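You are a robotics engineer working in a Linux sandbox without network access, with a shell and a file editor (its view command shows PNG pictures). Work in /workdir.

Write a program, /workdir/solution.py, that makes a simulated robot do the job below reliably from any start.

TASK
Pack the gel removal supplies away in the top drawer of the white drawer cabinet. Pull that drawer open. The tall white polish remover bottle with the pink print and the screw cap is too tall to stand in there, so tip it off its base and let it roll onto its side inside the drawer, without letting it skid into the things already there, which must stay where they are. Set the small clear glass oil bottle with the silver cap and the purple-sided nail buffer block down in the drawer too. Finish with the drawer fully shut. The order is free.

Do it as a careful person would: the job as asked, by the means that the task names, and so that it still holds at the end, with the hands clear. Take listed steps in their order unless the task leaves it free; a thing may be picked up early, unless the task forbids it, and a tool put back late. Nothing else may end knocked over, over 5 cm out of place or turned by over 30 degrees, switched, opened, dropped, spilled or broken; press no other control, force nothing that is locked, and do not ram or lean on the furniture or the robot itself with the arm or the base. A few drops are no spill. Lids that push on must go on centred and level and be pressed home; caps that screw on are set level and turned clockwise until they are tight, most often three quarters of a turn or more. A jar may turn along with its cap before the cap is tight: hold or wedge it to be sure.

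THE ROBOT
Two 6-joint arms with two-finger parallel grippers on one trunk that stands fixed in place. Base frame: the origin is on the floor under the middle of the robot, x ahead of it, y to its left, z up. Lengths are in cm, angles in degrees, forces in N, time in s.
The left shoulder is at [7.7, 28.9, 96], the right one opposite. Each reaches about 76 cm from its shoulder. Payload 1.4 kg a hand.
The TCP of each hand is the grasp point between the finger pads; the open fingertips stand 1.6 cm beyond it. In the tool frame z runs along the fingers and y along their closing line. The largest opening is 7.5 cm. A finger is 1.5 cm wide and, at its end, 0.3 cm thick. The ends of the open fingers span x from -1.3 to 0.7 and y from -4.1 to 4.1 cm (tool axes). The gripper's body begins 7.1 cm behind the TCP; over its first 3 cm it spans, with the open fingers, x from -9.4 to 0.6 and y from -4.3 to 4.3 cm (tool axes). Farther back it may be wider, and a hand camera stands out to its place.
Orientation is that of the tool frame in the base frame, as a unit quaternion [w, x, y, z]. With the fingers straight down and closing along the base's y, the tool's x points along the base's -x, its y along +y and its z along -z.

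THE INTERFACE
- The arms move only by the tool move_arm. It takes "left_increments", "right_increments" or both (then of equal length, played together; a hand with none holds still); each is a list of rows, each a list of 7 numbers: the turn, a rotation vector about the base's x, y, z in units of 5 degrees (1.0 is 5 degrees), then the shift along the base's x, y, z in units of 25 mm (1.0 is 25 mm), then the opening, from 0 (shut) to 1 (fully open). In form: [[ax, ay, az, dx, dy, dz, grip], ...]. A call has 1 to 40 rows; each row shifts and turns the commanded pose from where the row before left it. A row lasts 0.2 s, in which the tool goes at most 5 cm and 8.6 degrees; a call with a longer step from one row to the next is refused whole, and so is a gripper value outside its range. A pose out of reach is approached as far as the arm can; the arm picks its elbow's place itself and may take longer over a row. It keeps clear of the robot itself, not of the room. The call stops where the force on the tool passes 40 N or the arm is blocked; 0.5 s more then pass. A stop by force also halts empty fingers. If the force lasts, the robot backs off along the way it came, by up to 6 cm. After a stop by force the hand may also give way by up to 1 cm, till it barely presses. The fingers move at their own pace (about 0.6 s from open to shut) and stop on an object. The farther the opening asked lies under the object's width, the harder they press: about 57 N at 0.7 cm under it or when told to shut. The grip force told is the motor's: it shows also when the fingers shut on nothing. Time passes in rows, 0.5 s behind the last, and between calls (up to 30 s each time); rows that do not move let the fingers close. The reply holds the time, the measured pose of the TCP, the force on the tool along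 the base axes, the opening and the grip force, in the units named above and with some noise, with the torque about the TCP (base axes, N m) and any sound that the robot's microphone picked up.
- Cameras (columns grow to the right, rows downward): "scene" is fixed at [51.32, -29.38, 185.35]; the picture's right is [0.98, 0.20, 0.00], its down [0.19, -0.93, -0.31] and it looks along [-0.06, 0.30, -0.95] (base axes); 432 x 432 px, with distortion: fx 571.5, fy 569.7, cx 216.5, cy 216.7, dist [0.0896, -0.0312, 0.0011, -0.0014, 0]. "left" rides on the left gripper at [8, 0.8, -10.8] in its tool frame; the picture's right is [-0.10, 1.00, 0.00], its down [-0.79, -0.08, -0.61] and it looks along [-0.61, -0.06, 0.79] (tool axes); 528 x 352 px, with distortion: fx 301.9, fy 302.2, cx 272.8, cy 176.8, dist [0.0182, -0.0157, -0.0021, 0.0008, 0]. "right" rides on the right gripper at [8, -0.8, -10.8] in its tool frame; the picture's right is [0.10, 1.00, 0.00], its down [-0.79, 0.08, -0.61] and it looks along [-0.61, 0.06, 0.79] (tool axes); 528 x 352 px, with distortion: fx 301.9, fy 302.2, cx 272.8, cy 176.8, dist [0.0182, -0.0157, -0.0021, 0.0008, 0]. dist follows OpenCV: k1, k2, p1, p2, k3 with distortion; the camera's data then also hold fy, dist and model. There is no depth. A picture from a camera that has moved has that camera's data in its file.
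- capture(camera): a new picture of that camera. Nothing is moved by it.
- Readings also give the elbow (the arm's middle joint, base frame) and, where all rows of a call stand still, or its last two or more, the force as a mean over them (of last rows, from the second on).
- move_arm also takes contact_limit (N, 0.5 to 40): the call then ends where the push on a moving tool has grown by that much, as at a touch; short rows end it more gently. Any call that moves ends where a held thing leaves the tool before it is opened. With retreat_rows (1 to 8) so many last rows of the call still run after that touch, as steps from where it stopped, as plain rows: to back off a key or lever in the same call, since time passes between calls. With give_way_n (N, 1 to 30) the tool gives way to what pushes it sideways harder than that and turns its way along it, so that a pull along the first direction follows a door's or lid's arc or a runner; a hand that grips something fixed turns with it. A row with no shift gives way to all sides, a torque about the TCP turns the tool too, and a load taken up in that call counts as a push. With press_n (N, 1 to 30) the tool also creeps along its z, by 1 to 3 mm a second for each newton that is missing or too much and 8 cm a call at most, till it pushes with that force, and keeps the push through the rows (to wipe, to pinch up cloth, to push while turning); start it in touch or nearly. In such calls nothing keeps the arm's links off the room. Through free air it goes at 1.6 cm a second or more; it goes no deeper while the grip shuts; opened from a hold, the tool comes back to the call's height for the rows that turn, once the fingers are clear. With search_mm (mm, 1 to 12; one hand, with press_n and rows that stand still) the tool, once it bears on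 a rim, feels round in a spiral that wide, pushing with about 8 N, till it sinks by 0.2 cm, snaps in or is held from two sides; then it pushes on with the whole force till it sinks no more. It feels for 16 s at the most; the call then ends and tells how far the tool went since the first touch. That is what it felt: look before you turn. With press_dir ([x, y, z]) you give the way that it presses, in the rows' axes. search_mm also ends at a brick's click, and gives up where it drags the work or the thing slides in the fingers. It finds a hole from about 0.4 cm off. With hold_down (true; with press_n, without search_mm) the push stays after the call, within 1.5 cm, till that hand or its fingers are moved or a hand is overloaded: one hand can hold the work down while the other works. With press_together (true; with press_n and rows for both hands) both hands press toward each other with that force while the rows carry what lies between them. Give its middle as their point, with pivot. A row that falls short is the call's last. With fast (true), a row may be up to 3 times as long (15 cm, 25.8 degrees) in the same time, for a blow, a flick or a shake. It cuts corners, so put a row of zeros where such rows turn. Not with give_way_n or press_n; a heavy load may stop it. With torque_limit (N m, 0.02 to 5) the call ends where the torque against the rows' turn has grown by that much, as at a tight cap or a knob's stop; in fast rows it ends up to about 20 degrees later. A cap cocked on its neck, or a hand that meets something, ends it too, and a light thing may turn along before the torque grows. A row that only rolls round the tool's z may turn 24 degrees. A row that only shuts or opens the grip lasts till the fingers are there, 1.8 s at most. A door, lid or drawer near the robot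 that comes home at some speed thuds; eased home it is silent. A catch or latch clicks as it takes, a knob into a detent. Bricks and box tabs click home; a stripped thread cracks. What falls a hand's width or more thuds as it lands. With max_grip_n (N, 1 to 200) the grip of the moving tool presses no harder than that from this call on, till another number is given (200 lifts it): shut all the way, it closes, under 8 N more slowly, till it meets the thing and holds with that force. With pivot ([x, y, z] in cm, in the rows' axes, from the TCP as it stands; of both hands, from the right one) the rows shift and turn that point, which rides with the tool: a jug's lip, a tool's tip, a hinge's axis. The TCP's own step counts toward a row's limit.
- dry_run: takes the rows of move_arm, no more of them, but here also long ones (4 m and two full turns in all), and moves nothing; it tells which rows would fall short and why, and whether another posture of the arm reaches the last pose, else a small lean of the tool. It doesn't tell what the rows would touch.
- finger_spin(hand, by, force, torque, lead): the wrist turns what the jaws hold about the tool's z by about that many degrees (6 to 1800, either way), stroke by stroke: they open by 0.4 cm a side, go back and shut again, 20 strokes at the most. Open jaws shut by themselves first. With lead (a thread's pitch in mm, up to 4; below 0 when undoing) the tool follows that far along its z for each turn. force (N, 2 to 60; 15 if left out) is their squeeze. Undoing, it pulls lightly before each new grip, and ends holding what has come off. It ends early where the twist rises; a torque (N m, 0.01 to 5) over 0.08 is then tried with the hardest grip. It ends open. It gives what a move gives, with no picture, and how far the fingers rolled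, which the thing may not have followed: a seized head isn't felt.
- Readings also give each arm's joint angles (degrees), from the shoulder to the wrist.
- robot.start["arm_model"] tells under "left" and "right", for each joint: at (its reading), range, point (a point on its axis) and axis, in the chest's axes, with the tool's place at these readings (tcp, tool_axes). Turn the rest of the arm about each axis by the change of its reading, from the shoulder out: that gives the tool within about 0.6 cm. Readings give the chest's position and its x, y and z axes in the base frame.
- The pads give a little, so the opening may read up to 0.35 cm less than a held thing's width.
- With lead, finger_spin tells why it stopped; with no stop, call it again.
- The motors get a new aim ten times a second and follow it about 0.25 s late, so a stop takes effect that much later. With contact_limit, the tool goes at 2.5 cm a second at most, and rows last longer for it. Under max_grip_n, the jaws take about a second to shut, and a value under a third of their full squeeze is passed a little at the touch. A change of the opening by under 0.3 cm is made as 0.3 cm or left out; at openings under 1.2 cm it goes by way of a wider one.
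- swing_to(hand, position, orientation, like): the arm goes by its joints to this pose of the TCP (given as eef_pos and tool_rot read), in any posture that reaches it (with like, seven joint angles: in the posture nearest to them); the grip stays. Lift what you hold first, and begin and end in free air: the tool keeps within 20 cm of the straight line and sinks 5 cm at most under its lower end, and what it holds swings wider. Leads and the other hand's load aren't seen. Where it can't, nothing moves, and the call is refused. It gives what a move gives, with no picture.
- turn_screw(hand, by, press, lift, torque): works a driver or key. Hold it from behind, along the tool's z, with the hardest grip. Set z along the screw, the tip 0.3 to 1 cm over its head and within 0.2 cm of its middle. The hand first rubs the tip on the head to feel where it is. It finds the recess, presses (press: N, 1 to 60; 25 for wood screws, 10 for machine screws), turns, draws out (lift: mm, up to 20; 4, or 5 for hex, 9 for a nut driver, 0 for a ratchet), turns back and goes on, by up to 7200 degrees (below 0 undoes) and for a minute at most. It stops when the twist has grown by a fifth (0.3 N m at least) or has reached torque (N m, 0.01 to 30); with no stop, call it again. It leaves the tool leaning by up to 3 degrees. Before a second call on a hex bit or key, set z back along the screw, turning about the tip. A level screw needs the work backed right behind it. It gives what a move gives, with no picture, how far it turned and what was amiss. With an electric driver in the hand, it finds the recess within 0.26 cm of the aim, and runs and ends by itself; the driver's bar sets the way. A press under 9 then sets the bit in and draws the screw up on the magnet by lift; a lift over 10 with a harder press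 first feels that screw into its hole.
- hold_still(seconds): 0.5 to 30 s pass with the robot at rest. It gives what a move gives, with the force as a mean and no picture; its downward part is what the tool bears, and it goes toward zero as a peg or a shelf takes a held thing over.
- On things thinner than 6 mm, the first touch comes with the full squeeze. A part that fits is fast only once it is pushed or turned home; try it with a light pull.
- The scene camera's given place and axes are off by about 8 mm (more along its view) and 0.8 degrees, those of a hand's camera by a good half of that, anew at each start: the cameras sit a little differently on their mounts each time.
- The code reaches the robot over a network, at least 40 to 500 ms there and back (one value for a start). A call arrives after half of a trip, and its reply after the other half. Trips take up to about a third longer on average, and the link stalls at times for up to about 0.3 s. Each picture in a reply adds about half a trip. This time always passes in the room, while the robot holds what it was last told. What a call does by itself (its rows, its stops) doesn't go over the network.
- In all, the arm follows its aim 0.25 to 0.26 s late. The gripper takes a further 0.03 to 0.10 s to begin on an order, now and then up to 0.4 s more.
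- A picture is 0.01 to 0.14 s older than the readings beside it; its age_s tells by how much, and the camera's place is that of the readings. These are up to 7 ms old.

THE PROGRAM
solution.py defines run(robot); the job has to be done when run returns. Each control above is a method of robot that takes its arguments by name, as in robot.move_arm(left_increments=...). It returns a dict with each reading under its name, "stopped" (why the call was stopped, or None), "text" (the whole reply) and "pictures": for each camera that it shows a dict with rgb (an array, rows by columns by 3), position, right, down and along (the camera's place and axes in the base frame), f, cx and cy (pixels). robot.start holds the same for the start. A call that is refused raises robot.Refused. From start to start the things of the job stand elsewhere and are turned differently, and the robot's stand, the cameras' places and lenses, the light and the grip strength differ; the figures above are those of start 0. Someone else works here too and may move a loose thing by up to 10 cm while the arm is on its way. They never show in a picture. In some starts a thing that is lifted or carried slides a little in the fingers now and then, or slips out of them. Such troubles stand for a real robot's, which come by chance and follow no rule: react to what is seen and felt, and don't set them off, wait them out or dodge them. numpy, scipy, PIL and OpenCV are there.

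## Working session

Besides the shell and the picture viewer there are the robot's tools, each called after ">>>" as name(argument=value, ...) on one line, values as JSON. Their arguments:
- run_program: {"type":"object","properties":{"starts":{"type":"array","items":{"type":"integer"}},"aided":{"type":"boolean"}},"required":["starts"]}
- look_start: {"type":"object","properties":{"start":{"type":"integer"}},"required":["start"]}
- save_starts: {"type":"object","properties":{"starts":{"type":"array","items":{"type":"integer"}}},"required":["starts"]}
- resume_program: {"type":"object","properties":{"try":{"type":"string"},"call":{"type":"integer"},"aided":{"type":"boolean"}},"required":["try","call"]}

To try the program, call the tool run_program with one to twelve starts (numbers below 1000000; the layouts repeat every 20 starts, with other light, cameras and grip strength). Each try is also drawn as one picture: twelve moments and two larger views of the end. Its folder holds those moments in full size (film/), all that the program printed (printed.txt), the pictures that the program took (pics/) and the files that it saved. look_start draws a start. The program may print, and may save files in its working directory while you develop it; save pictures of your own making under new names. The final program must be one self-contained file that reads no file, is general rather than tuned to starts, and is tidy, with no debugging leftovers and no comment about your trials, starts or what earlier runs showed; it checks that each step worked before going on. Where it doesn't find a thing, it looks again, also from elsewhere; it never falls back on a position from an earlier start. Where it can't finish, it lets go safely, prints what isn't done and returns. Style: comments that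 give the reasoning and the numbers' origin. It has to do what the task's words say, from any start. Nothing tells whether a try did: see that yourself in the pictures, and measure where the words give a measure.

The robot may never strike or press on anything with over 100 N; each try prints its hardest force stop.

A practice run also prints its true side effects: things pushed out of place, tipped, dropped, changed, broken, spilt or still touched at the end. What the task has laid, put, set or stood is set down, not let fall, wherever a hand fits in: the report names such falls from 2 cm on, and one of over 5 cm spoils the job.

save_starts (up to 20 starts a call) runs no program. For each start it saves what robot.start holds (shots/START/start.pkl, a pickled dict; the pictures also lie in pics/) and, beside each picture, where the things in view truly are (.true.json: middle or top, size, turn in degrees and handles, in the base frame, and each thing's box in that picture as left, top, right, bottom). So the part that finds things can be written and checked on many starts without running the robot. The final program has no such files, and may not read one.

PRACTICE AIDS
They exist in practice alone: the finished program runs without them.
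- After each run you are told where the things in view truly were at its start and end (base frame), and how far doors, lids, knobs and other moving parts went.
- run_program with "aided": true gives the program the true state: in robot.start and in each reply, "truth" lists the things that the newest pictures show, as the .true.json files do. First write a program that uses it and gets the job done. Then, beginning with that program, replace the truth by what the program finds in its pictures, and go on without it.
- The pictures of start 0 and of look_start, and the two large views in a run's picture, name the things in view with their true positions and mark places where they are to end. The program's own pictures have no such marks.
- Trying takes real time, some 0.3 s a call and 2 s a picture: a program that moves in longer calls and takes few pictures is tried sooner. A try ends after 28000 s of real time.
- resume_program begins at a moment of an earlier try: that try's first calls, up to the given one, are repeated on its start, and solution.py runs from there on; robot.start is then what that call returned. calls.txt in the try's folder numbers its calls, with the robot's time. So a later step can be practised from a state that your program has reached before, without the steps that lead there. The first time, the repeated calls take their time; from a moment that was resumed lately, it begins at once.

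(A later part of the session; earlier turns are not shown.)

```bash
cd /workdir && cat src/10_geometry.py src/15_camera.py src/20_arm.py src/30_room.py
```

```text
import collections
import copy
import itertools

import cv2
import numpy as np
from scipy.spatial.transform import Rotation

# --------------------------------------------------------------------------
# Geometry.  Lengths are in cm and angles in degrees throughout.
# --------------------------------------------------------------------------

UP = np.array([0.0, 0.0, 1.0])
HANDS = ("left", "right")


def unit(v):
    v = np.asarray(v, float)
    return v / np.linalg.norm(v, axis=-1, keepdims=True)


def turn(axis, angle):
    """Rotation matrices about the axis 0, 1 or 2 (x, y, z); angle may be an array."""
    a = np.radians(np.asarray(angle, float))
    i, j = (axis + 1) % 3, (axis + 2) % 3
    R = np.zeros(a.shape + (3, 3))
    R[..., axis, axis] = 1
    R[..., i, i] = R[..., j, j] = np.cos(a)
    R[..., j, i] = np.sin(a)
    R[..., i, j] = -np.sin(a)
    return R


def from_rotvec(v):
    return Rotation.from_rotvec(np.array(v, float), degrees=True).as_matrix()


def to_rotvec(R):
    return Rotation.from_matrix(R).as_rotvec(degrees=True)


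def apply(R, v):
    """R @ v over stacks of matrices and vectors."""
    return (R @ np.asarray(v, float)[..., None])[..., 0]


def heading(angle):
    a = np.radians(angle)
    return np.stack([np.cos(a), np.sin(a), np.zeros_like(a)], -1)


def bearing(v):
    return np.degrees(np.arctan2(v[..., 1], v[..., 0]))


def wrap(angle, period=360.0):
    return (angle + period / 2) % period - period / 2


def leaning(tilt, towards, roll=0.0):
    """Tool whose fingers point down, swung by tilt towards a compass bearing.

    Without roll the fingers close along a level line and the camera trails.
    """
    return turn(2, towards) @ turn(1, 180.0 - np.asarray(tilt, float)) @ turn(2, roll)


def grid(*axes):
    """All combinations of the given values, as one flat array per axis."""
    return [g.ravel() for g in np.meshgrid(*[np.asarray(a, float) for a in axes], indexing="ij")]


class View:
    """A picture with its camera: where points show, and what pixels look at."""

    def __init__(self, picture):
        self.rgb = np.asarray(picture["rgb"])
        self.eye = np.array(picture["position"], float)
        self.axes = Rotation.from_matrix(np.c_[picture["right"], picture["down"], picture["along"]]).as_matrix()
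        self.focal = np.array([picture["f"], picture.get("fy", picture["f"])], float)
        self.middle = np.array([picture["cx"], picture["cy"]], float)
        self.dist = np.array(picture.get("dist", np.zeros(5)), float)
        self.clear = np.ones(self.rgb.shape[:2], bool)      # False where the own fingers hide the room

    def moved(self, R, about, shift=0.0):
        """The same picture, had the camera been turned about a point and shifted."""
        view = copy.copy(self)
        view.eye, view.axes = about + R @ (self.eye - about) + shift, R @ self.axes
        return view

    def project(self, points):
        """Pixels of points; those behind the camera or far to its side land well outside the picture."""
        local = (np.asarray(points, float) - self.eye) @ self.axes
        x, y = np.moveaxis(np.clip(local[..., :2] / np.maximum(local[..., 2:], 1e-3), -1.3, 1.3), -1, 0)
        k1, k2, p1, p2, k3 = self.dist
        r2 = np.minimum(x * x + y * y, 1.5)
        gain = 1 + r2 * (k1 + r2 * (k2 + r2 * k3))
        bent = [x * gain + 2 * p1 * x * y + p2 * (r2 + 2 * x * x), y * gain + p1 * (r2 + 2 * y * y) + 2 * p2 * x * y]
        return np.stack(bent, -1) * self.focal + self.middle

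    def at_height(self, pixels, z):
        """Where the pixels' rays come down to a height."""
        pixels = np.asarray(pixels, float)
        flat = ((pixels - self.middle) / self.focal).reshape(-1, 1, 2)
        flat = cv2.undistortPoints(flat, np.eye(3), self.dist).reshape(pixels.shape)
        ray = np.concatenate([flat, np.ones_like(flat[..., :1])], -1) @ self.axes.T
        return self.eye + ray * (z - self.eye[2]) / np.minimum(ray[..., 2:], -1e-3)

    def sample(self, image, pixels):
        """Interpolated values of an image at pixels, 0 outside."""
        flat = np.asarray(pixels, np.float32).reshape(-1, 2)
        rows = np.concatenate([flat, np.zeros((1024 - len(flat) % 1024, 2), np.float32)]).reshape(-1, 1024, 2)
        values = cv2.remap(image, rows, None, cv2.INTER_LINEAR).reshape((-1,) + image.shape[2:])
        return values[:len(flat)].reshape(np.shape(pixels)[:-1] + image.shape[2:])

    def shows(self, pixels):
        return self.sample(self.clear.astype(np.float32), pixels) > 0.99

    def hide(self, points, margin):
        """Mark a convex body's outline, widened by so many pixels, as not showing the room."""
        mask = np.zeros(self.clear.shape, np.uint8)
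        hull = cv2.convexHull(self.project(points).round().astype(np.int32))
        cv2.fillConvexPoly(mask, hull, 1)
        cv2.polylines(mask, [hull], True, 1, 2 * margin + 1)
        self.clear = self.clear & (mask == 0)


# --------------------------------------------------------------------------
# The arms.  Link lengths are those of robot.start["arm_model"].
# --------------------------------------------------------------------------

SHOULDER_Z = 96.0
SHOULDER_OUT = 2.0                          # from the first joint's axis to the second's
UPPER_ARM = 26.4
FOREARM = np.hypot(24.5, 6.0)
FOREARM_KINK = np.degrees(np.arctan2(6.0, 24.5))
WRIST_LINK = 7.4
WRIST_TO_TCP = np.array([4.4, 0.0, 16.63])  # tool axes
FLANGE = turn(1, 90.0)                      # the tool's axes with the arm pointing ahead

# Joints as used here: bearing, shoulder, elbow, wrist pitch, wrist swing, roll.
# The elbow stays 15 degrees short of straight, where the arm would lose control of its reach.
JOINT_LOW = np.array([-140.0, -88.0, FOREARM_KINK + 15.0, -88.0, -88.0, -118.0])
JOINT_HIGH = np.array([140.0, 118.0, 175.0, 88.0, 88.0, 118.0])


# A finger's corners in the tool's frame: x, z and how thick it is there.
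FINGER = [(-1.3, 1.6, 0.3), (0.7, 1.6, 0.3), (0.7, -5.2, 2.6), (0.7, -7.1, 2.6), (-9.4, -5.2, 2.6), (-9.4, -7.1, 2.6)]


def finger_bodies(gap):
    """The corners of the two fingers and of the palm (tool frame)."""
    fingers = [[(x, s * (gap / 2 + y), z) for x, z, thick in FINGER for y in (0, thick)] for s in (-1, 1)]
    return [np.array(f) for f in fingers] + [np.stack(grid((-9.4, 0.6), (-6.5, 6.5), (-6.7, -8.0)), -1)]


class Arm:
    """Closed-form kinematics of one arm, over stacks of poses (base frame)."""

    def __init__(self, start, hand):
        self.hand = hand
        self.side = 1.0 if hand == "left" else -1.0
        foot = np.add(start["arm_model"][hand]["point"][0], start["chest position"])
        self.foot = np.array([foot[0], foot[1], SHOULDER_Z])

    def forward(self, q):
        """TCP, tool axes, and the points shoulder, elbow, wrist pitch axis, wrist."""
        q = np.asarray(q, float)
        out = heading(q[..., 0])

        def link(length, from_vertical):
            a = np.radians(from_vertical)[..., None]
            return length * (np.sin(a) * out + np.cos(a) * UP)

        pitch = q[..., 1] + q[..., 2] + q[..., 3]
        shoulder = self.foot + SHOULDER_OUT * out
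        elbow = shoulder + link(UPPER_ARM, q[..., 1])
        knuckle = elbow + link(FOREARM, q[..., 1] + q[..., 2] - FOREARM_KINK)
        wrist = knuckle + link(WRIST_LINK, pitch)
        R = turn(2, q[..., 0]) @ turn(1, pitch - 90) @ turn(2, q[..., 4]) @ turn(0, q[..., 5]) @ FLANGE
        return wrist + R @ WRIST_TO_TCP, R, (shoulder, elbow, knuckle, wrist)

    def inverse(self, p, R):
        """Joints for a pose, and how many degrees they stay inside their limits (below 0: out of reach)."""
        wrist = p - R @ WRIST_TO_TCP - self.foot
        way = bearing(wrist)
        M = turn(2, -way) @ R @ FLANGE.T
        swing = np.degrees(np.arcsin(np.clip(M[..., 1, 0], -1, 1)))
        droop = np.arctan2(-M[..., 2, 0], M[..., 0, 0])
        roll = np.degrees(np.arctan2(-M[..., 1, 2], M[..., 1, 1]))
        x = np.hypot(wrist[..., 0], wrist[..., 1]) - SHOULDER_OUT - WRIST_LINK * np.cos(droop)
        z = wrist[..., 2] + WRIST_LINK * np.sin(droop)
        cosine = (x * x + z * z - UPPER_ARM ** 2 - FOREARM ** 2) / (2 * UPPER_ARM * FOREARM)
        bend = np.arccos(np.clip(cosine, -1, 1))
        lift = np.degrees(np.arctan2(x, z) - np.arctan2(FOREARM * np.sin(bend), UPPER_ARM + FOREARM * np.cos(bend)))
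        elbow = np.degrees(bend) + FOREARM_KINK
        pitch = wrap(np.degrees(droop) + 90 - lift - elbow)
        q = np.stack(np.broadcast_arrays(way, lift, elbow, pitch, swing, roll), -1)
        return q, np.minimum(q - JOINT_LOW, JOINT_HIGH - q).min(-1)

    def balls(self, q, gap):
        """The arm as balls: centres, radii, and how many of the first ones are fingertips.

        The hand's measures are those of the data sheet and of its outline in the cameras.
        """
        p, R, (shoulder, elbow, knuckle, wrist) = self.forward(q)
        tips, hand = [], []
        for s in (-1, 1):
            y = s * gap / 2
            tips += [(x, y + s * 0.2, 1.3, 0.3) for x in (-1.0, 0.4)]
            tips += [(x, y + s * 0.35, 0.0, 0.4) for x in (-2.2, -1.0, 0.3)]
            hand += [(x, y + s * 0.6, -2.0, 0.7) for x in (-3.7, -1.9, 0.0)]
            hand += [(x, y + s * 0.9, -4.3, 1.0) for x in (-6.0, -3.2, -0.3)]
            hand += [(x, y + s * 1.2, -6.4, 1.4) for x in (-8.3, -5.6, -3.0, -0.6)]
        hand += [(x, y, -8.7, 1.6) for x in (-7.9, -4.4, -0.9) for y in (-3.0, 0.0, 3.0)]
        hand += [(-4.4, 0.0, z, 3.1) for z in (-11.5, -14.5, -17.5)]
        hand += [(x, 0.0, -12.0, 0.7) for x in (0.5, 2.0, 3.5, 5.0, 6.5)]      # the camera's stalk
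        hand += [(8.7, 0.8 * self.side, -11.7, 1.9)]                            # the camera
        local = np.array(tips + hand)
        centres = [p[..., None, :] + local[:, :3] @ np.swapaxes(R, -1, -2)]
        radii = list(local[:, 3])
        motor = np.cross(unit(wrist - knuckle), np.cross(UP, heading(np.asarray(q)[..., 0])))
        links = [(wrist + 6.8 * motor, 4.3), (knuckle + 3.0 * motor, 4.0)]
        links += [(knuckle + f * (elbow - knuckle), 4.2) for f in np.linspace(0, 1, 6)]
        links += [(elbow + f * (shoulder - elbow), 4.2) for f in (0.2, 0.4)]
        centres += [c[..., None, :] for c, _ in links]
        radii += [r for _, r in links]
        return np.concatenate(centres, -2), np.array(radii), len(tips)


# --------------------------------------------------------------------------
# The furniture, in the room's frame: the origin is on the floor under the
# middle of the shut top drawer's handle, u runs into the cabinet, v to its
# left.  The measures were taken from pictures of the furniture; where it
# stands is found anew in every run.
# --------------------------------------------------------------------------

HANDLE_Z = 60.7
FRONT_U = 4.3               # the cabinet's front, behind the handle's bar
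CABINET_HALF = 18.0
CABINET_Z = 67.9
GAP_TOP_Z = 65.9            # the dark gap over the top drawer; five more drawers follow
GAP_PITCH = 10.6
GAP_HALF = 15.65            # the gaps beside the drawers
INSIDE_U = 6.0              # the inside of the shut drawer begins here
INSIDE_LENGTH = 44.0
INSIDE_HALF = 14.0
DRAWER_Z = 56.55
DRAWER_RIM_Z = 64.0
DESK_Z = 76.0
DESK_U = -27.0              # the desk's front edge
DESK_V = 22.7               # its edge beside the cabinet
WALL_V = -56.0

# The robot's shoulder plate, pedestal and mast (base frame: x, y and z ranges), as dry_run bounds them.
TRUNK = [(-6, 16.3, -42.5, 42.5, 79.6, 90), (0, 10, -6.5, 6.5, 0, 80), (-5, 1, -3, 3, 90, 150)]


class Box:
    """An upright box, turned by yaw about the vertical (base frame)."""

    def __init__(self, centre, size, yaw=0.0):
        self.centre = np.array(centre, float)
        self.half = np.array(size, float) / 2
        self.yaw = float(yaw)

    def distance(self, points):
        """Signed distance of points from the box."""
        d = np.abs((points - self.centre) @ turn(2, self.yaw)) - self.half
        return np.sqrt((np.maximum(d, 0) ** 2).sum(-1)) + np.minimum(d.max(-1), 0)

    def corners(self):
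        return self.centre + (np.stack(grid(*[(-1, 1)] * 3), -1) * self.half) @ turn(2, self.yaw).T


TRUNK_BOXES = [Box(np.add(t[0::2], t[1::2]) / 2, np.subtract(t[1::2], t[0::2])) for t in TRUNK]


class UnknownRoom:
    """Till the furniture is found, the hands stay about as high as they start."""

    def supports(self):
        return [Box((0, 0, 0), (400, 400, 2 * 90))]

    def obstacles(self, without=()):
        return TRUNK_BOXES


class Room:
    """Where the furniture stands, how far the drawer is out, and what lies about."""

    def __init__(self, origin, yaw):
        self.origin = np.array([origin[0], origin[1], 0.0])
        self.yaw = float(yaw)
        self.pull = 0.0
        self.things = {}        # the things to pack, by name
        self.missing = {}       # those that have to be looked for, with where they last were, if anywhere
        self.contents = []      # boxes round what was in the drawer already

    @property
    def axes(self):
        return turn(2, self.yaw)

    def to_base(self, points):
        return np.asarray(points, float) @ self.axes.T + self.origin

    def to_room(self, points):
        return (np.asarray(points, float) - self.origin) @ self.axes

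    def box(self, *ranges):
        low, high = np.array(ranges[0::2], float), np.array(ranges[1::2], float)
        return Box(self.to_base((low + high) / 2), high - low, self.yaw)

    def supports(self):
        """What things stand on.  Fingertips have to come close to these."""
        return [self.box(DESK_U, 60, DESK_V, 160, 0, DESK_Z),
                self.box(1, 60, DESK_V + 3, 160, 0, DESK_Z + 2.5),      # towel, wipes and drill lie back there
                self.box(INSIDE_U - self.pull, 10, -INSIDE_HALF, INSIDE_HALF, 55.5, DRAWER_Z)]

    def drawer_parts(self):
        front = FRONT_U - self.pull
        return [self.box(front, INSIDE_U - self.pull, -GAP_HALF, GAP_HALF, 55.5, GAP_TOP_Z),
                self.box(front - 4.4, front, -6.3, 6.3, HANDLE_Z - 0.6, HANDLE_Z + 0.8),
                self.box(front, 10, INSIDE_HALF, INSIDE_HALF + 0.6, 55.5, DRAWER_RIM_Z),
                self.box(front, 10, -INSIDE_HALF - 0.6, -INSIDE_HALF, 55.5, DRAWER_RIM_Z)]

    def fixtures(self):
        return [self.box(FRONT_U, 55, -CABINET_HALF, CABINET_HALF, 0, CABINET_Z),
                self.box(FRONT_U + 2.5, 55, -CABINET_HALF, CABINET_HALF, 0, CABINET_Z + 4),  # with its towels
                self.box(-0.6, FRONT_U, -6.3, 6.3, 0, HANDLE_Z - GAP_PITCH + 1),             # the lower handles
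                self.box(-200, 200, WALL_V - 10, WALL_V, 0, 250), *TRUNK_BOXES]

    def obstacles(self, without=()):
        """All but the supports.  without may name things, and "drawer" for its moving parts."""
        boxes = self.fixtures() + [t.box() for name, t in self.things.items() if name not in without]
        # What is missing may stand anywhere on the desk.
        boxes += [self.box(DESK_U, 60, DESK_V, 160, 0, DESK_Z + max(SIZE[name])) for name in self.missing]
        return boxes if "drawer" in without else boxes + self.drawer_parts() + self.contents

    def in_drawer(self, point):
        u, v, z = self.to_room(point)
        return abs(v) < INSIDE_HALF and 0 < u + self.pull - INSIDE_U < INSIDE_LENGTH and DRAWER_Z - 2 < z < GAP_TOP_Z

    def slide(self, pull):
        """The drawer has moved, with all that is in it."""
        for body in self.contents + [t for t in self.things.values() if self.in_drawer(t.centre)]:
            body.centre += (self.pull - pull) * self.axes[:, 0]
        self.pull = pull

    def footing(self):
        """Spots where a thing may rest: on the desk, and on the open drawer's floor clear of its contents."""
        desk = grid(np.arange(DESK_U, 25, 0.8), np.arange(DESK_V, 78, 0.8), [DESK_Z])
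        floor = grid(np.arange(INSIDE_U - self.pull + 1, FRONT_U + 2, 0.8), np.arange(-12.8, 13, 0.8), [DRAWER_Z])
        feet = self.to_base(np.c_[desk, floor].T)
        for box in self.contents:
            feet = feet[box.distance(feet) > 0.5]
        return feet

    def lose(self, name, near=None):
        self.things.pop(name, None)
        self.missing[name] = near

    def note(self, thing):
        """Enter a thing as found, resting on the desk or the drawer's floor."""
        ground = DESK_Z if thing.centre[2] > DESK_Z - 4 else DRAWER_Z
        self.things[thing.name] = Thing(thing.name, [*thing.centre[:2], ground + thing.height / 2], thing.axes)
        self.missing.pop(thing.name, None)


# --------------------------------------------------------------------------
# The things to pack.  A thing's own z runs from its base to its top.
# --------------------------------------------------------------------------

REMOVER, OIL, BUFFER = "polish remover bottle", "oil bottle", "nail buffer"
SIZE = {REMOVER: (4.8, 4.8, 13.6), OIL: (3.5, 3.5, 7.2), BUFFER: (3.6, 2.7, 1.3)}


class Thing:
    """One of the three things: the middle of its bounding box and its own axes (base frame)."""

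    def __init__(self, name, centre, axes):
        self.name = name
        self.size = np.array(SIZE[name])
        self.centre = np.array(centre, float)
        self.axes = np.array(axes, float)

    @property
    def lying(self):
        return self.name != BUFFER and self.axes[2, 2] < 0.7

    @property
    def height(self):
        return self.size[np.abs(self.axes[2]).argmax()]

    def box(self):
        standing = np.abs(self.axes[2]).argmax()
        a, b = [i for i in range(3) if i != standing]
        return Box(self.centre, self.size[[a, b, standing]], bearing(self.axes[:, a]))

    def balls(self):
        """Centres (base frame) and radii of balls that cover the thing."""
        radius = np.hypot(*self.size[:2]) / 2 if self.name != REMOVER else self.size[0] / 2 + 0.3
        reach = max(self.size[2] / 2 - radius / 2, 0)
        along = np.linspace(-reach, reach, 1 + int(2 * reach / radius))
        return self.centre + along[:, None] * self.axes[:, 2], np.full(len(along), radius)
```

```bash
cd /workdir && cat src/40_body.py
```

```text
# --------------------------------------------------------------------------
# Moving.
# --------------------------------------------------------------------------

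FULL_GAP = 7.5
ROW_SHIFT, ROW_TURN = 2.5, 5.0      # the units of move_arm's rows
MAX_ROWS = 40
# Friction leaves each joint this far behind its command; measured by swinging the joints to and fro.
DEAD_BAND = np.array([0.2, 0.65, 0.35, 0.3, 0.3, 0.3])
PARK = {"left": np.array([25.0, -5.0, 110.0, 50.0, 0.0, 0.0]),
        "right": np.array([-25.0, -5.0, 110.0, 50.0, 0.0, 0.0])}


class Trouble(Exception):
    """A step didn't come out as it should."""


def paced(p, R, speed):
    """A path's poses at the ends of rows of 0.2 s; a turn of 2 degrees counts like a shift of 1 cm."""
    turns = to_rotvec(R[1:] @ np.swapaxes(R[:-1], 1, 2))
    length = np.maximum(np.linalg.norm(np.diff(p, axis=0), axis=1), np.linalg.norm(turns, axis=1) / 2) + 1e-6
    gone = np.r_[0, np.cumsum(length)]
    count = int(np.ceil(gone[-1] / (0.2 * speed))) + 2
    pace = np.minimum(np.minimum(np.arange(1, count + 1), np.arange(count, 0, -1)), 3.0)
    marks = np.r_[0, np.cumsum(pace)] / pace.sum() * gone[-1]
    leg = np.clip(np.searchsorted(gone, marks) - 1, 0, len(length) - 1)
    part = ((marks - gone[leg]) / length[leg])[:, None]
    return p[leg] + part * (p[leg + 1] - p[leg]), from_rotvec(part * turns[leg]) @ R[leg]


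class Hand:
    """One arm: where it is, what it would hit, and moves along planned paths.

    The joints are soft, so the tool rests a little off its command (aim).  Each
    joint is led by its dead band, and what is left over in free air (slack) is
    learnt and aimed off.  The softness also makes touching safe: the tool presses
    with about 4 N for each cm that its aim lies beyond what it touches.
    """

    def __init__(self, robot, name, readings):
        self.robot = robot
        self.name = name
        self.readings = readings        # the latest reply, shared between the hands
        self.arm = Arm(robot.start, name)
        self.aim = self.read_pose()
        self.slack = np.zeros(6)        # aim less reading in free air: shift and rotation vector
        self.skew = np.zeros(3)         # true less read orientation, about the wrist's axes
        self.opening = FULL_GAP
        self.load = None                # what is held: name, its centre and axes in the tool's frame
        self.width = 0.0                # the fingers' gap on it
        self.unloaded = self.slack      # the slack to go back to on letting go
        self.shunned = []               # joint positions at which something went wrong
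        self.heard = ""
        self.other = None
        self.room = UnknownRoom()
        self.rng = np.random.default_rng(0)
        # The camera in the tool's frame, with the open fingers in its picture.
        p, R = self.aim
        self.camera = View(robot.start["pictures"][name]).moved(R.T, p, -p)
        mount, score = find_mount(self.camera, self.read("finger_gap"))
        self.mount = mount * (score > 0.2)      # true fits score 0.28 or more
        self.camera.eye += self.mount
        for body in finger_bodies(FULL_GAP):
            self.camera.hide(body, 12)

    # ---- state

    def read(self, key):
        return self.readings[f"{self.name}_{key}"]

    def read_pose(self):
        w, x, y, z = self.read("tool_rot")
        return np.array(self.read("eef_pos"), float), Rotation.from_quat([x, y, z, w]).as_matrix()

    def joints(self):
        return self.arm.inverse(*self.read_pose())[0]

    def wrist_axes(self, p, R):
        """The tool's axes without the last joint's roll; the wrist's play turns about these."""
        return R @ turn(2, -self.arm.inverse(p, R)[0][..., 5])

    def pose(self):
        """Where the tool truly is, as far as known."""
        p, R = self.read_pose()
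        return p, from_rotvec(self.wrist_axes(p, R) @ self.skew) @ R

    def held(self):
        """The thing in the fingers, where it is now."""
        name, centre, axes = self.load
        p, R = self.pose()
        return Thing(name, p + R @ centre, R @ axes)

    def look(self):
        """A picture from the hand's camera, placed as truly as is known, with the own fingers marked."""
        p, R = self.read_pose()
        view = View(self.robot.capture(camera=self.name)["pictures"][self.name])
        view.eye += R @ self.mount
        for body in finger_bodies(self.read("finger_gap")):
            view.hide(p + body @ R.T, 3)
        return view.moved(self.pose()[1] @ R.T, p)

    # ---- planning

    def clearance(self, q, gap, without=(), graze=False, now=False):
        """Least distance of the arm from everything else, for a stack of joint positions.

        With graze the fingers may come down close to the desk or the drawer's floor.  Plans
        count on an empty hand and the other arm parked; with now, both are taken as they are.
        """
        centres, radii, tips = self.arm.balls(q, gap)
        if now and self.load:
            p, R, _ = self.arm.forward(q)
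            local, more = Thing(*self.load).balls()
            centres = np.concatenate([centres, p[..., None, :] + local @ np.swapaxes(R, -1, -2)], -2)
            radii = np.r_[radii, more]
        leeway = np.where(np.arange(len(radii)) < tips, 3.0, 0.5) if graze else 0.0
        near = np.min([b.distance(centres) for b in self.room.supports()], 0) + leeway
        for box in self.room.obstacles(without):
            near = np.minimum(near, box.distance(centres))
        theirs, their_radii, _ = self.other.arm.balls(self.other.joints() if now else PARK[self.other.name], FULL_GAP)
        for c, r in zip(theirs[their_radii > 1.5][::2], their_radii[their_radii > 1.5][::2]):
            near = np.minimum(near, np.linalg.norm(centres - c, axis=-1) - r - 4.0)
        return (near - radii).min(-1)

    def quality(self, p, R, gap, **kind):
        """How well poses can be taken, in cm of clearance; 3 degrees short of a joint's limit count as 1 cm."""
        if not len(p):
            return np.zeros(0)
        q, margin = self.arm.inverse(p, R)
        value = np.array(margin / 3.0)
        for bad in self.shunned:
            value[np.abs(q - bad).max(-1) < 8.0] = 0.0
        reached = value > 0
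        if reached.any():
            value[reached] = np.minimum(value[reached], self.clearance(q[reached], gap, **kind))
        return value

    def shun(self, p, R):
        """Keep later plans away from this pose."""
        self.shunned.append(self.arm.inverse(p, R)[0])

    def route(self, goal):
        """A path through the joints' space, by two points on the way, that keeps well clear of everything."""
        start, rng = self.joints(), self.rng
        share = np.linspace(0, 1, 9)[1:, None]
        ends = self.clearance(np.array([start, goal]), self.opening, now=True)
        for count, spread in ((1, 0.0), (150, 12.0), (600, 35.0)):
            at = np.sort(rng.uniform(0, 1, (count, 2, 1)), 1)
            vias = start + at * (goal - start) + spread * rng.normal(size=(count, 2, 6)) * [0.7, 1, 1, 1, 0.5, 0.5]
            vias[..., 1] -= spread * rng.uniform(0, 2, (count, 1))       # a shoulder that leans back lifts the hand
            vias = np.clip(vias, JOINT_LOW + 3, JOINT_HIGH - 3)
            stops = [np.broadcast_to(start, (count, 6)), vias[:, 0], vias[:, 1], np.broadcast_to(goal, (count, 6))]
            q = np.concatenate([a[:, None] + share * (b - a)[:, None] for a, b in zip(stops, stops[1:])], 1)
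            free = self.clearance(q, self.opening, now=True)
            steps = np.abs(np.diff(q, axis=1, prepend=stops[0][:, None])) @ [1, 1, 0.8, 0.4, 0.3, 0.2]
            cost = (steps * (1 + np.maximum(4.0 - free, 0) ** 2)).sum(1)
            passable = free.min(1) > min(1.5, ends.min() - 0.3)
            if passable.any() and (spread or free.min() > min(4.0, ends.min() - 0.1)):
                best = np.where(passable, cost, np.inf).argmin()
                return np.concatenate([np.linspace(a[best], b[best], 20) for a, b in zip(stops, stops[1:])])
        raise Trouble(f"the {self.name} arm finds no free way")

    # ---- moving

    def send(self, rows, **options):
        """Play rows of (turn, shift); returns why they were stopped, or None."""
        grip = float(np.clip(self.opening / FULL_GAP, 0, 1))
        rows = np.reshape(rows, (-1, 6))
        for first in range(0, len(rows), MAX_ROWS):
            part = rows[first:first + MAX_ROWS]
            scaled = [[*map(float, r[:3] / ROW_TURN), *map(float, r[3:] / ROW_SHIFT), grip] for r in part]
            reply = self.robot.move_arm(**{f"{self.name}_increments": scaled}, **options)
            self.readings.update(reply)
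            self.heard += str(reply.get("heard", ""))
            short = "out of reach" in reply["text"]
            if reply["stopped"] or short:
                # Either way the robot drops the rest of the command and holds where it is.
                self.aim = self.read_pose()
                return reply["stopped"] or "out of reach"
            p, R = self.aim
            for r in part:
                p, R = p + r[3:], from_rotvec(r[:3]) @ R
            self.aim = p, R
        return None

    def follow(self, p, R, speed, strain=0.0):
        """Take the tool through true poses at a speed in cm/s, easing in and out.

        strain is a shift of the aim that is there from the first row on, to keep up a push.
        """
        p, R = np.reshape(p, (-1, 3)), np.reshape(R, (-1, 3, 3))
        R = from_rotvec(-self.wrist_axes(p, R) @ self.skew) @ R
        p, R = (np.concatenate([[now], ahead]) for now, ahead in zip(self.read_pose(), (p, R)))
        p, R = paced(p, R, speed)

        q = self.arm.inverse(p, R)[0]
        lead = np.zeros_like(q)
        for i, step in enumerate(np.diff(q, axis=0)):
            lead[i + 1] = np.clip(lead[i] + 4.0 * step, -DEAD_BAND, DEAD_BAND)
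        (p0, R0, _), (p1, R1, _) = self.arm.forward(q), self.arm.forward(q + lead)
        p = p + p1 - p0 + self.slack[:3] + strain
        R = from_rotvec(self.slack[3:]) @ R1 @ np.swapaxes(R0, 1, 2) @ R

        # The old aim may lie some way off; it is blended into the path in steps of about 0.7 cm.
        shift, twist = self.aim[0] - p[0], to_rotvec(self.aim[1] @ R[0].T)
        count = int(max(np.linalg.norm(shift), np.linalg.norm(twist) / 2) / 0.7) + 1
        index = np.maximum(np.arange(1 - count, len(p)), 0)
        left = np.clip(1 - np.arange(len(index)) / count, 0, 1)[:, None]
        p, R = p[index] + left * shift, from_rotvec(left * twist) @ R[index]
        return self.send(np.c_[to_rotvec(R[1:] @ np.swapaxes(R[:-1], 1, 2)), np.diff(p, axis=0)])

    def glide(self, p, R, speed):
        """Follow poses through free air, and learn the slack from where the tool comes to rest."""
        stopped = self.follow(p, R, speed)
        p, R = np.reshape(p, (-1, 3))[-1], np.reshape(R, (-1, 3, 3))[-1]
        if stopped:
            self.shun(p, R)
            raise Trouble(f"the {self.name} arm was stopped: {stopped}")
        there, axes = self.pose()
        miss = np.r_[p - there, to_rotvec(R @ axes.T)]
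        limit = np.repeat([2.0, 4.0], 3)
        self.slack = np.clip(self.slack + 0.7 * miss, -limit, limit)
        return np.linalg.norm(miss[:3])

    def move(self, p, R=None, speed=8.0, within=np.inf):
        """Straight through free air, and again till the tool is within so many cm."""
        R = self.pose()[1] if R is None else R
        for attempt in range(3):
            if self.glide(p, R, speed) < within:
                break

    def travel(self, p, R):
        """To a pose by a free way.  Only one arm works at a time."""
        self.other.park()
        self.travel_joints(self.arm.inverse(p, R)[0])

    def travel_joints(self, goal):
        p, R, _ = self.arm.forward(self.route(goal))
        self.glide(p[1:], R[1:], 13.0 if self.load else 18.0)

    def park(self):
        if np.abs(PARK[self.name] - self.joints()).max() > 10:
            self.travel_joints(PARK[self.name])

    def fingers(self, opening, force=None):
        """Open or shut the fingers, and wait for them."""
        self.opening = opening
        self.send(np.zeros((3, 6)), **({"max_grip_n": force} if force else {}))
        return self.read("finger_gap")

    def relax(self):
        """Take the strain off: aim at where the tool is, so that it doesn't jump when it comes free."""
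        self.follow(*self.pose(), 8.0)

    def touch_down(self, p, R):
        """Lower the tool to a pose and on, till it stays behind its aim: it then bears on something with 2 to 4 N."""
        for depth in np.arange(0.3, 4.5, 0.5):
            stopped = self.follow(p - depth * UP, R, 2.5)
            if self.pose()[0][2] - (p[2] - depth) > 0.45:
                return
            if stopped:
                break
        self.shun(p, R)
        raise Trouble(f"the {self.name} hand feels no ground under it")

    def withdraw(self, distance=9.0):
        """Straight up or back along the fingers, whichever is freer."""
        p, R = self.pose()
        ways = unit([UP, UP - R[:, 2], -R[:, 2]])
        stops = p + np.array([0.3, 0.6, 1.0])[:, None, None] * distance * ways
        q, margin = self.arm.inverse(stops, R)
        free = np.minimum(np.minimum(self.clearance(q, self.opening, graze=True, now=True), margin / 3), 2.0)
        self.follow(stops[-1, free.sum(0).argmax()], R, 7.0)
```

```bash
cd /workdir && cat src/60_plans.py
```

```text
# --------------------------------------------------------------------------
# Choosing grips, places and paths.  Every plan has a cost; the cheapest is
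# taken, and one that can't be carried out costs infinitely much.
# --------------------------------------------------------------------------

FINGERTIP = 1.6         # the fingertips stand this far beyond the TCP
STAND_OFF = 9.0         # a thing is looked at from this far back along the fingers
HANDLE_GAP = 3.6        # round the 1.2 cm bar; the far finger still fits between bar and drawer front
FORK_GAP = 1.7          # well under the 2.8 cm of the remover's cap


def risk(clearance, wanted=3.0, least=0.7):
    """The cost of having little room.  The hand is placed to about 0.5 cm."""
    return np.where(clearance > least, np.maximum(wanted - clearance, 0) ** 2, np.inf)


def open_for(width, spare):
    return min(FULL_GAP, width + spare)


class Grips:
    """Candidate poses of the tool on a thing, with the width gripped and a cost for each."""

    def __init__(self, p, R, width, cost):
        self.p, self.R = np.broadcast_to(p, R.shape[:-1]).copy(), R
        self.width, self.cost = np.broadcast_to(width, len(R)), np.broadcast_to(cost, len(R))


def grips_on(thing):
    """The fingers always close along a level line, on two opposite faces or round a bottle."""
    foot = thing.centre - UP * thing.height / 2
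    if thing.name == REMOVER and not thing.lying:
        # On the straight wall, just under the shoulder; the cap then stays short of the palm.
        tilt, towards = grid(range(0, 61, 5), range(-180, 180, 15))
        return Grips(foot + 8.0 * UP, leaning(tilt, towards), 4.8, (tilt / 50) ** 2)
    box = thing.box()
    if thing.name == OIL and not thing.lying:
        # On two faces of the glass, which leaves the cap alone.
        tilt, quarter = grid(range(-20, 51, 5), range(4))
        return Grips(foot + 3.0 * UP, leaning(tilt, box.yaw + 90 * quarter), 3.5, (tilt / 40) ** 2)
    if thing.lying:
        # A lying bottle is taken across, at the height on it that an upright one is taken at.
        axis = thing.axes[:, 2]
        tilt, half = grid(range(-50, 61, 5), range(2))
        along = (8.0 if thing.name == REMOVER else 3.0) - thing.size[2] / 2
        return Grips(thing.centre + along * axis + 0.5 * UP, leaning(tilt, bearing(axis) + 180 * half),
                     thing.size[0], (tilt / 60) ** 2)
    tilt, quarter = grid(range(-20, 36, 5), range(4))
    width = 2 * box.half[(quarter.astype(int) + 1) % 2]
    # The fingertips go down to the desk.  A leaning finger's lowest corner is its trailing one
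    # (0.7 cm from the TCP) or its leading one (1.3 cm); the pads' middle is put over the buffer's.
    t = np.radians(tilt)
    lowest = FINGERTIP * np.cos(t) + np.maximum(0.7 * np.sin(t), -1.3 * np.sin(t))
    behind = 1.0 * np.sin(t) + 0.3 * np.cos(t)
    p = foot + lowest[:, None] * UP - behind[:, None] * heading(box.yaw + 90 * quarter)
    return Grips(p, leaning(tilt, box.yaw + 90 * quarter), width, (tilt / 30) ** 2 + (width - 2.7) / 3)


def pick_costs(hand, thing, grips):
    """From the clearance at the grip, on the way in, and with the thing lifted."""
    gap = open_for(grips.width.max(), 3.5)
    free = np.full(len(grips.R), np.inf)
    for offset in (0.0, -0.5 * STAND_OFF * grips.R[:, :, 2], -STAND_OFF * grips.R[:, :, 2], 5.0 * UP):
        live = free > 0
        there = hand.quality((grips.p + offset)[live], grips.R[live], gap, without=[thing.name], graze=True)
        free[live] = np.minimum(free[live], there)
    return risk(free) + grips.cost


class Places:
    """Candidate poses of a thing that is set down with its middle over some spots, and a cost for each.

    A bottle may lean towards some bearings: on its base's edge, or at 90 degrees on its side.
    """

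    def __init__(self, name, spots, cost, lean=0.0, towards=range(-180, 180, 15)):
        index, way, spin = grid(np.flatnonzero(np.isfinite(cost)), towards, range(0, 360, 90) if lean else [0])
        self.name, self.cost, self.lean = name, cost[index.astype(int)], lean
        self.centre = spots[index.astype(int)] + UP * (np.abs(turn(1, lean)[2]) @ SIZE[name]) / 2
        self.axes = turn(2, way) @ turn(1, lean) @ turn(2, spin)

    def thing(self, i):
        return Thing(self.name, self.centre[i], self.axes[i])


def footroom(room, name, feet):
    """Free space round a thing that stands at these spots."""
    radius = SIZE[name][0] / 2 if name == REMOVER else np.hypot(*SIZE[name][:2]) / 2
    return np.min([b.distance(feet + 1.0 * UP) for b in room.obstacles(without=[name])], 0) - radius


def room_to_fall(room, feet):
    """Free space round the remover as it falls from these spots towards the cabinet.

    It turns about the far edge of its base, and its cap has to pass under the cabinet's upper rail.
    """
    radius, _, height = np.array(SIZE[REMOVER]) / [2, 2, 1]
    ahead = FRONT_U - room.to_room(feet)[..., 0] - radius
    rail = np.hypot(np.maximum(ahead, 0), GAP_TOP_Z - DRAWER_Z) - np.hypot(height, radius + 1.4)
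    lane = feet[..., None, :] + np.arange(-1, 16, 2.0)[:, None] * room.axes[:, 0] + 1.0 * UP
    others = room.contents + [t.box() for name, t in room.things.items() if name != REMOVER]
    return np.min([b.distance(lane).min(-1) - radius for b in others] + [rail + 0.5], 0)


def drawer_places(room, name, lean=0.0):
    """Spots on the free floor of the open drawer."""
    u, v = grid(np.arange(INSIDE_U - room.pull + 3, FRONT_U - 3, 1.5), np.arange(-10.5, 10.6, 1.5))
    feet = room.to_base(np.c_[u, v, np.full(len(u), DRAWER_Z)])
    free = footroom(room, name, feet)
    if name != REMOVER:
        return Places(name, feet, risk(free, 3.5, 1.2) / 2)
    # The bottle is to lie along the drawer, for so it can't roll when the drawer moves,
    # and to one side, which leaves room for the other things.
    cost = risk(np.minimum(free, room_to_fall(room, feet)), 3.5, 1.2) + np.abs(np.abs(v) - 7.0) / 4
    if lean:
        return Places(name, feet + np.sin(np.radians(lean)) * SIZE[name][2] / 2 * room.axes[:, 0], cost, lean, [room.yaw])
    return Places(name, feet, cost)


def desk_places(room, name, lean=0.0):
    """Spots on the bare part of the desk, best near its corner by the cabinet, which both arms reach."""
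    u, v = grid(np.arange(6, 23, 4.0), np.arange(6, 35, 4.0))
    feet = room.to_base(np.c_[DESK_U + u, DESK_V + v, np.full(len(u), DESK_Z)])
    free = footroom(room, name, feet)
    if lean:
        free = np.minimum(free, np.minimum(u, v) - 2.0) - (SIZE[name][2] - SIZE[name][0]) / 2
    return Places(name, feet, risk(free, 4.0, 2.0) + (u + v) / 60, lean, range(-180, 180, 30))


def put_poses(hand, places, centre, axes, width):
    """Tool poses that put a thing, held as given in the tool's frame, at the places; and their costs."""
    R = places.axes @ axes.T
    p = places.centre - R @ centre
    # A bottle that leans or lies is let go between fingers that stand to its left and right.
    free = np.where((np.abs(R[:, 2, 1]) < 0.3) | (places.lean == 0), np.inf, 0.0)
    for rise in (0.0, 4.0, 9.0):
        live = free > 0
        there = hand.quality(p[live] + rise * UP, R[live], open_for(width, 2.0), without=[places.name], graze=True)
        free[live] = np.minimum(free[live], there)
    return p, R, risk(free) + places.cost


def in_tool(thing, p, R):
    """A thing's middle and axes in the tool's frame.  The round remover's y is taken along the closing line."""
    axes = R.T @ thing.axes
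    if thing.name == REMOVER:
        axes = axes @ turn(2, bearing(axes[1]) - 90)
    return R.T @ (thing.centre - p), axes


class Carry:
    """A plan to take a thing with one hand and one grip to one of some places."""

    def __init__(self, cost=np.inf, hand=None, p=None, R=None, width=None, places=None):
        self.cost, self.hand, self.p, self.R, self.width, self.places = cost, hand, p, R, width, places


def carries(hand, thing, places, known):
    """For each place, the cheapest way of this hand to bring the thing there: costs, and which of the grips.

    What a place costs depends only on how the thing sits in the fingers; known keeps that between calls.
    """
    grips = grips_on(thing)
    picks = pick_costs(hand, thing, grips)
    costs, chosen = np.full(len(places.cost), np.inf), np.zeros(len(places.cost), int)
    for i in np.flatnonzero(np.isfinite(picks)):
        centre, axes = in_tool(thing, grips.p[i], grips.R[i])
        kind = (hand.name, *np.round(axes[:, 2], 2), grips.width[i])
        if kind not in known:
            known[kind] = put_poses(hand, places, centre, axes, grips.width[i])[2]
        better = picks[i] + known[kind] < costs
        costs[better], chosen[better] = picks[i] + known[kind][better], i
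    return costs, chosen, grips


def plan_direct(hands, thing, places, known):
    best = Carry()
    for hand in hands:
        costs, chosen, grips = carries(hand, thing, places, known)
        if costs.size and costs.min() < best.cost:
            i = chosen[costs.argmin()]
            best = Carry(costs.min(), hand, grips.p[i], grips.R[i], grips.width[i], places)
    return best


def plan_carry(hands, thing, goals):
    """The next carry that brings a thing to one of the goals: directly, or by way of the desk.

    On the desk it can be handed to the other arm, taken with another grip, turned round or stood up.
    """
    known = {}
    best = plan_direct(hands, thing, goals, known)
    for hand, lean in itertools.product(hands, (0, 90) if thing.lying else (0,)):
        if best.cost < 2.5:
            break
        stops = desk_places(hand.room, thing.name, lean)
        costs, chosen, grips = carries(hand, thing, stops, {})
        tried = set()
        for j in np.argsort(costs):
            if costs[j] + 2.0 >= best.cost or len(tried) > 40:
                break
            # Standing, the buffer looks the same after half a turn, the bottles after a quarter or any.
            period = 360 if lean else {REMOVER: 1, OIL: 90, BUFFER: 180}[thing.name]
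            kind = (*stops.centre[j].round(), round(float(bearing(stops.axes[j][:, 2 if lean else 0]))) % period)
            if kind not in tried:
                tried.add(kind)
                total = costs[j] + 2.0 + plan_direct(hands, stops.thing(j), goals, known).cost
                if total < best.cost:
                    i, stop = chosen[j], copy.copy(stops)
                    stop.cost = np.where(np.arange(len(costs)) == j, 0.0, stops.cost + 5.0)
                    best = Carry(total, hand, grips.p[i], grips.R[i], grips.width[i], stop)
    return best


def plan_pull(hand):
    """How this hand can draw the drawer out: cost, and tool poses from where the drawer is to open.

    One finger goes behind the bar and one before it.  The tool leans forward to
    reach the shut drawer and rises about the bar as it comes near the robot.
    """
    room = hand.room
    pull, first, last, roll, aside = grid(range(26, 38), range(25, 50, 5), (5, 12, 20, 30), (-90, 90), (-20, 0, 20))
    out = room.pull + np.linspace(0, 1, 9) * (pull[:, None] - room.pull)
    tilt = first[:, None] + out / pull[:, None] * (last - first)[:, None]
    R = leaning(tilt, room.yaw, roll[:, None]) @ turn(1, aside[:, None])
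    p = room.to_base([0, 0, HANDLE_Z]) - out[..., None] * room.axes[:, 0]
    free = hand.quality(p, R, HANDLE_GAP, without=["drawer"], graze=True).min(1)
    # The aim runs ahead of the dragging drawer, and the hand has to come off the bar.
    for beyond in (2.0 * room.axes[:, 0], 3.5 * R[:, -1, :, 2]):
        free = np.minimum(free, hand.quality(p[:, -1] - beyond, R[:, -1], HANDLE_GAP, without=["drawer"]))
    cost = risk(free, 1.8, 0.4) + (37 - pull) / 3 + np.abs(aside) / 15 + np.abs(first - 35) / 20 + np.abs(last - 20) / 30
    i = cost.argmin()
    return cost[i], p[i], R[i]


def plan_tip(hand):
    """How this hand can push the standing remover over: cost, and tool poses from short of it to past its balance.

    The fingers, a little open, are a fork for the cap: it can't slide off to the side, so the bottle
    falls straight along the drawer.  It is past its balance when the cap has gone about 5 cm.
    The cap's near side rises as the bottle tips.  The fork rises faster, for its friction would
    otherwise hold that side down, and the base would slide on the smooth floor.
    """
    room = hand.room
    cap = room.things[REMOVER].centre + (SIZE[REMOVER][2] / 2 - 1.0) * UP
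    tilt, = grid(range(10, 61, 5))
    R = leaning(tilt, room.yaw)
    # The fingers' slanted edges touch, 1 cm up from their ends.
    touch = cap - 1.1 * room.axes[:, 0] - R @ [-1.9, 0.0, 0.6]
    p = touch[:, None] + np.array([(-2.5, 0, -1.3), (-1.0, 0, -1.3), (2.5, 0, 0.4), (7.0, 0, 0.4)]) @ room.axes.T
    R = np.repeat(R[:, None], 4, 1)
    cost = risk(hand.quality(p, R, FORK_GAP, without=[REMOVER]).min(1)) + np.abs(tilt - 40) / 30
    i = cost.argmin()
    return cost[i], p[i], R[i]


def plan_push(hand):
    """How this hand can push the drawer in: cost, and tool poses from short of its front to shut.

    The shut fingers press on the front, over the handle, where nothing can hook them on leaving.
    """
    room = hand.room
    first, last, roll, aside = grid((15, 25, 35, 45), (30, 40, 50, 60), range(-90, 91, 30), (-6, 0, 6))
    u = FRONT_U - np.linspace(room.pull + 2.5, 0, 9)
    R = leaning(last[:, None] + (u - FRONT_U) / 38 * (last - first)[:, None], room.yaw, roll[:, None])
    tips = room.to_base(np.stack(np.broadcast_arrays(u, aside[:, None], HANDLE_Z + 3.0), -1))
    p = tips - R @ [-0.3, 0.0, FINGERTIP]
    # The front is meant to be touched, so the arm is checked as if it stayed 2 cm short of it.
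    free = hand.quality(p[:, 1:] - 2.0 * room.axes[:, 0], R[:, 1:], 0.0, without=["drawer"]).min(1)
    free = np.minimum(free, hand.quality(p[:, 0], R[:, 0], 0.0))
    free = np.minimum(free, hand.arm.inverse(p[:, -1] + 3.0 * room.axes[:, 0], R[:, -1])[1])
    cost = risk(free, 2.0, 0.4) + np.abs(aside) / 20 + np.abs(last - 40) / 30
    i = cost.argmin()
    return cost[i], p[i], R[i]


def plan_view(hand, points, along, distance):
    """A pose from which the hand's camera sees points, as nearly along a direction as it can: cost and pose."""
    target = np.mean(points, 0)
    tilt, towards, roll, reach, high = grid(range(-10, 61, 10), range(-180, 180, 15), (-60, -30, 0, 30, 60),
                                            distance * np.array([0.7, 0.85, 1.0, 1.2]), (6, 15))
    R = leaning(tilt, towards, roll)
    # The fingers fill the picture's lower part, so the target is put some degrees over the camera's axis.
    sight = apply(R @ turn(1, high), hand.camera.axes[:, 2])
    eye = target - reach[:, None] * sight
    p = eye - R @ hand.camera.eye
    cost = np.degrees(np.arccos(np.clip(sight @ unit(along), -1, 1))) / 10 + np.abs(reach / distance - 1) * 3
    seen = hand.camera.shows(hand.camera.project((points - p[:, None]) @ R))
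    cost += np.abs(roll) / 90 + 8 * (1 - seen.mean(1)) + np.where(hand.arm.inverse(p, R)[1] > 7, 0, np.inf)
    few = np.argsort(cost)[:600]
    line = eye[few, None] + np.linspace(0, 0.8, 9)[:, None] * (target - eye[few])[:, None]
    hidden = np.min([b.distance(line).min(1) for b in hand.room.supports() + hand.room.fixtures()], 0) < 2.0
    cost = cost[few] + risk(hand.quality(p[few], R[few], FULL_GAP), 4.0, 2.3) + np.where(hidden, np.inf, 0)
    i = few[cost.argmin()]
    return cost.min(), p[i], R[i]
```

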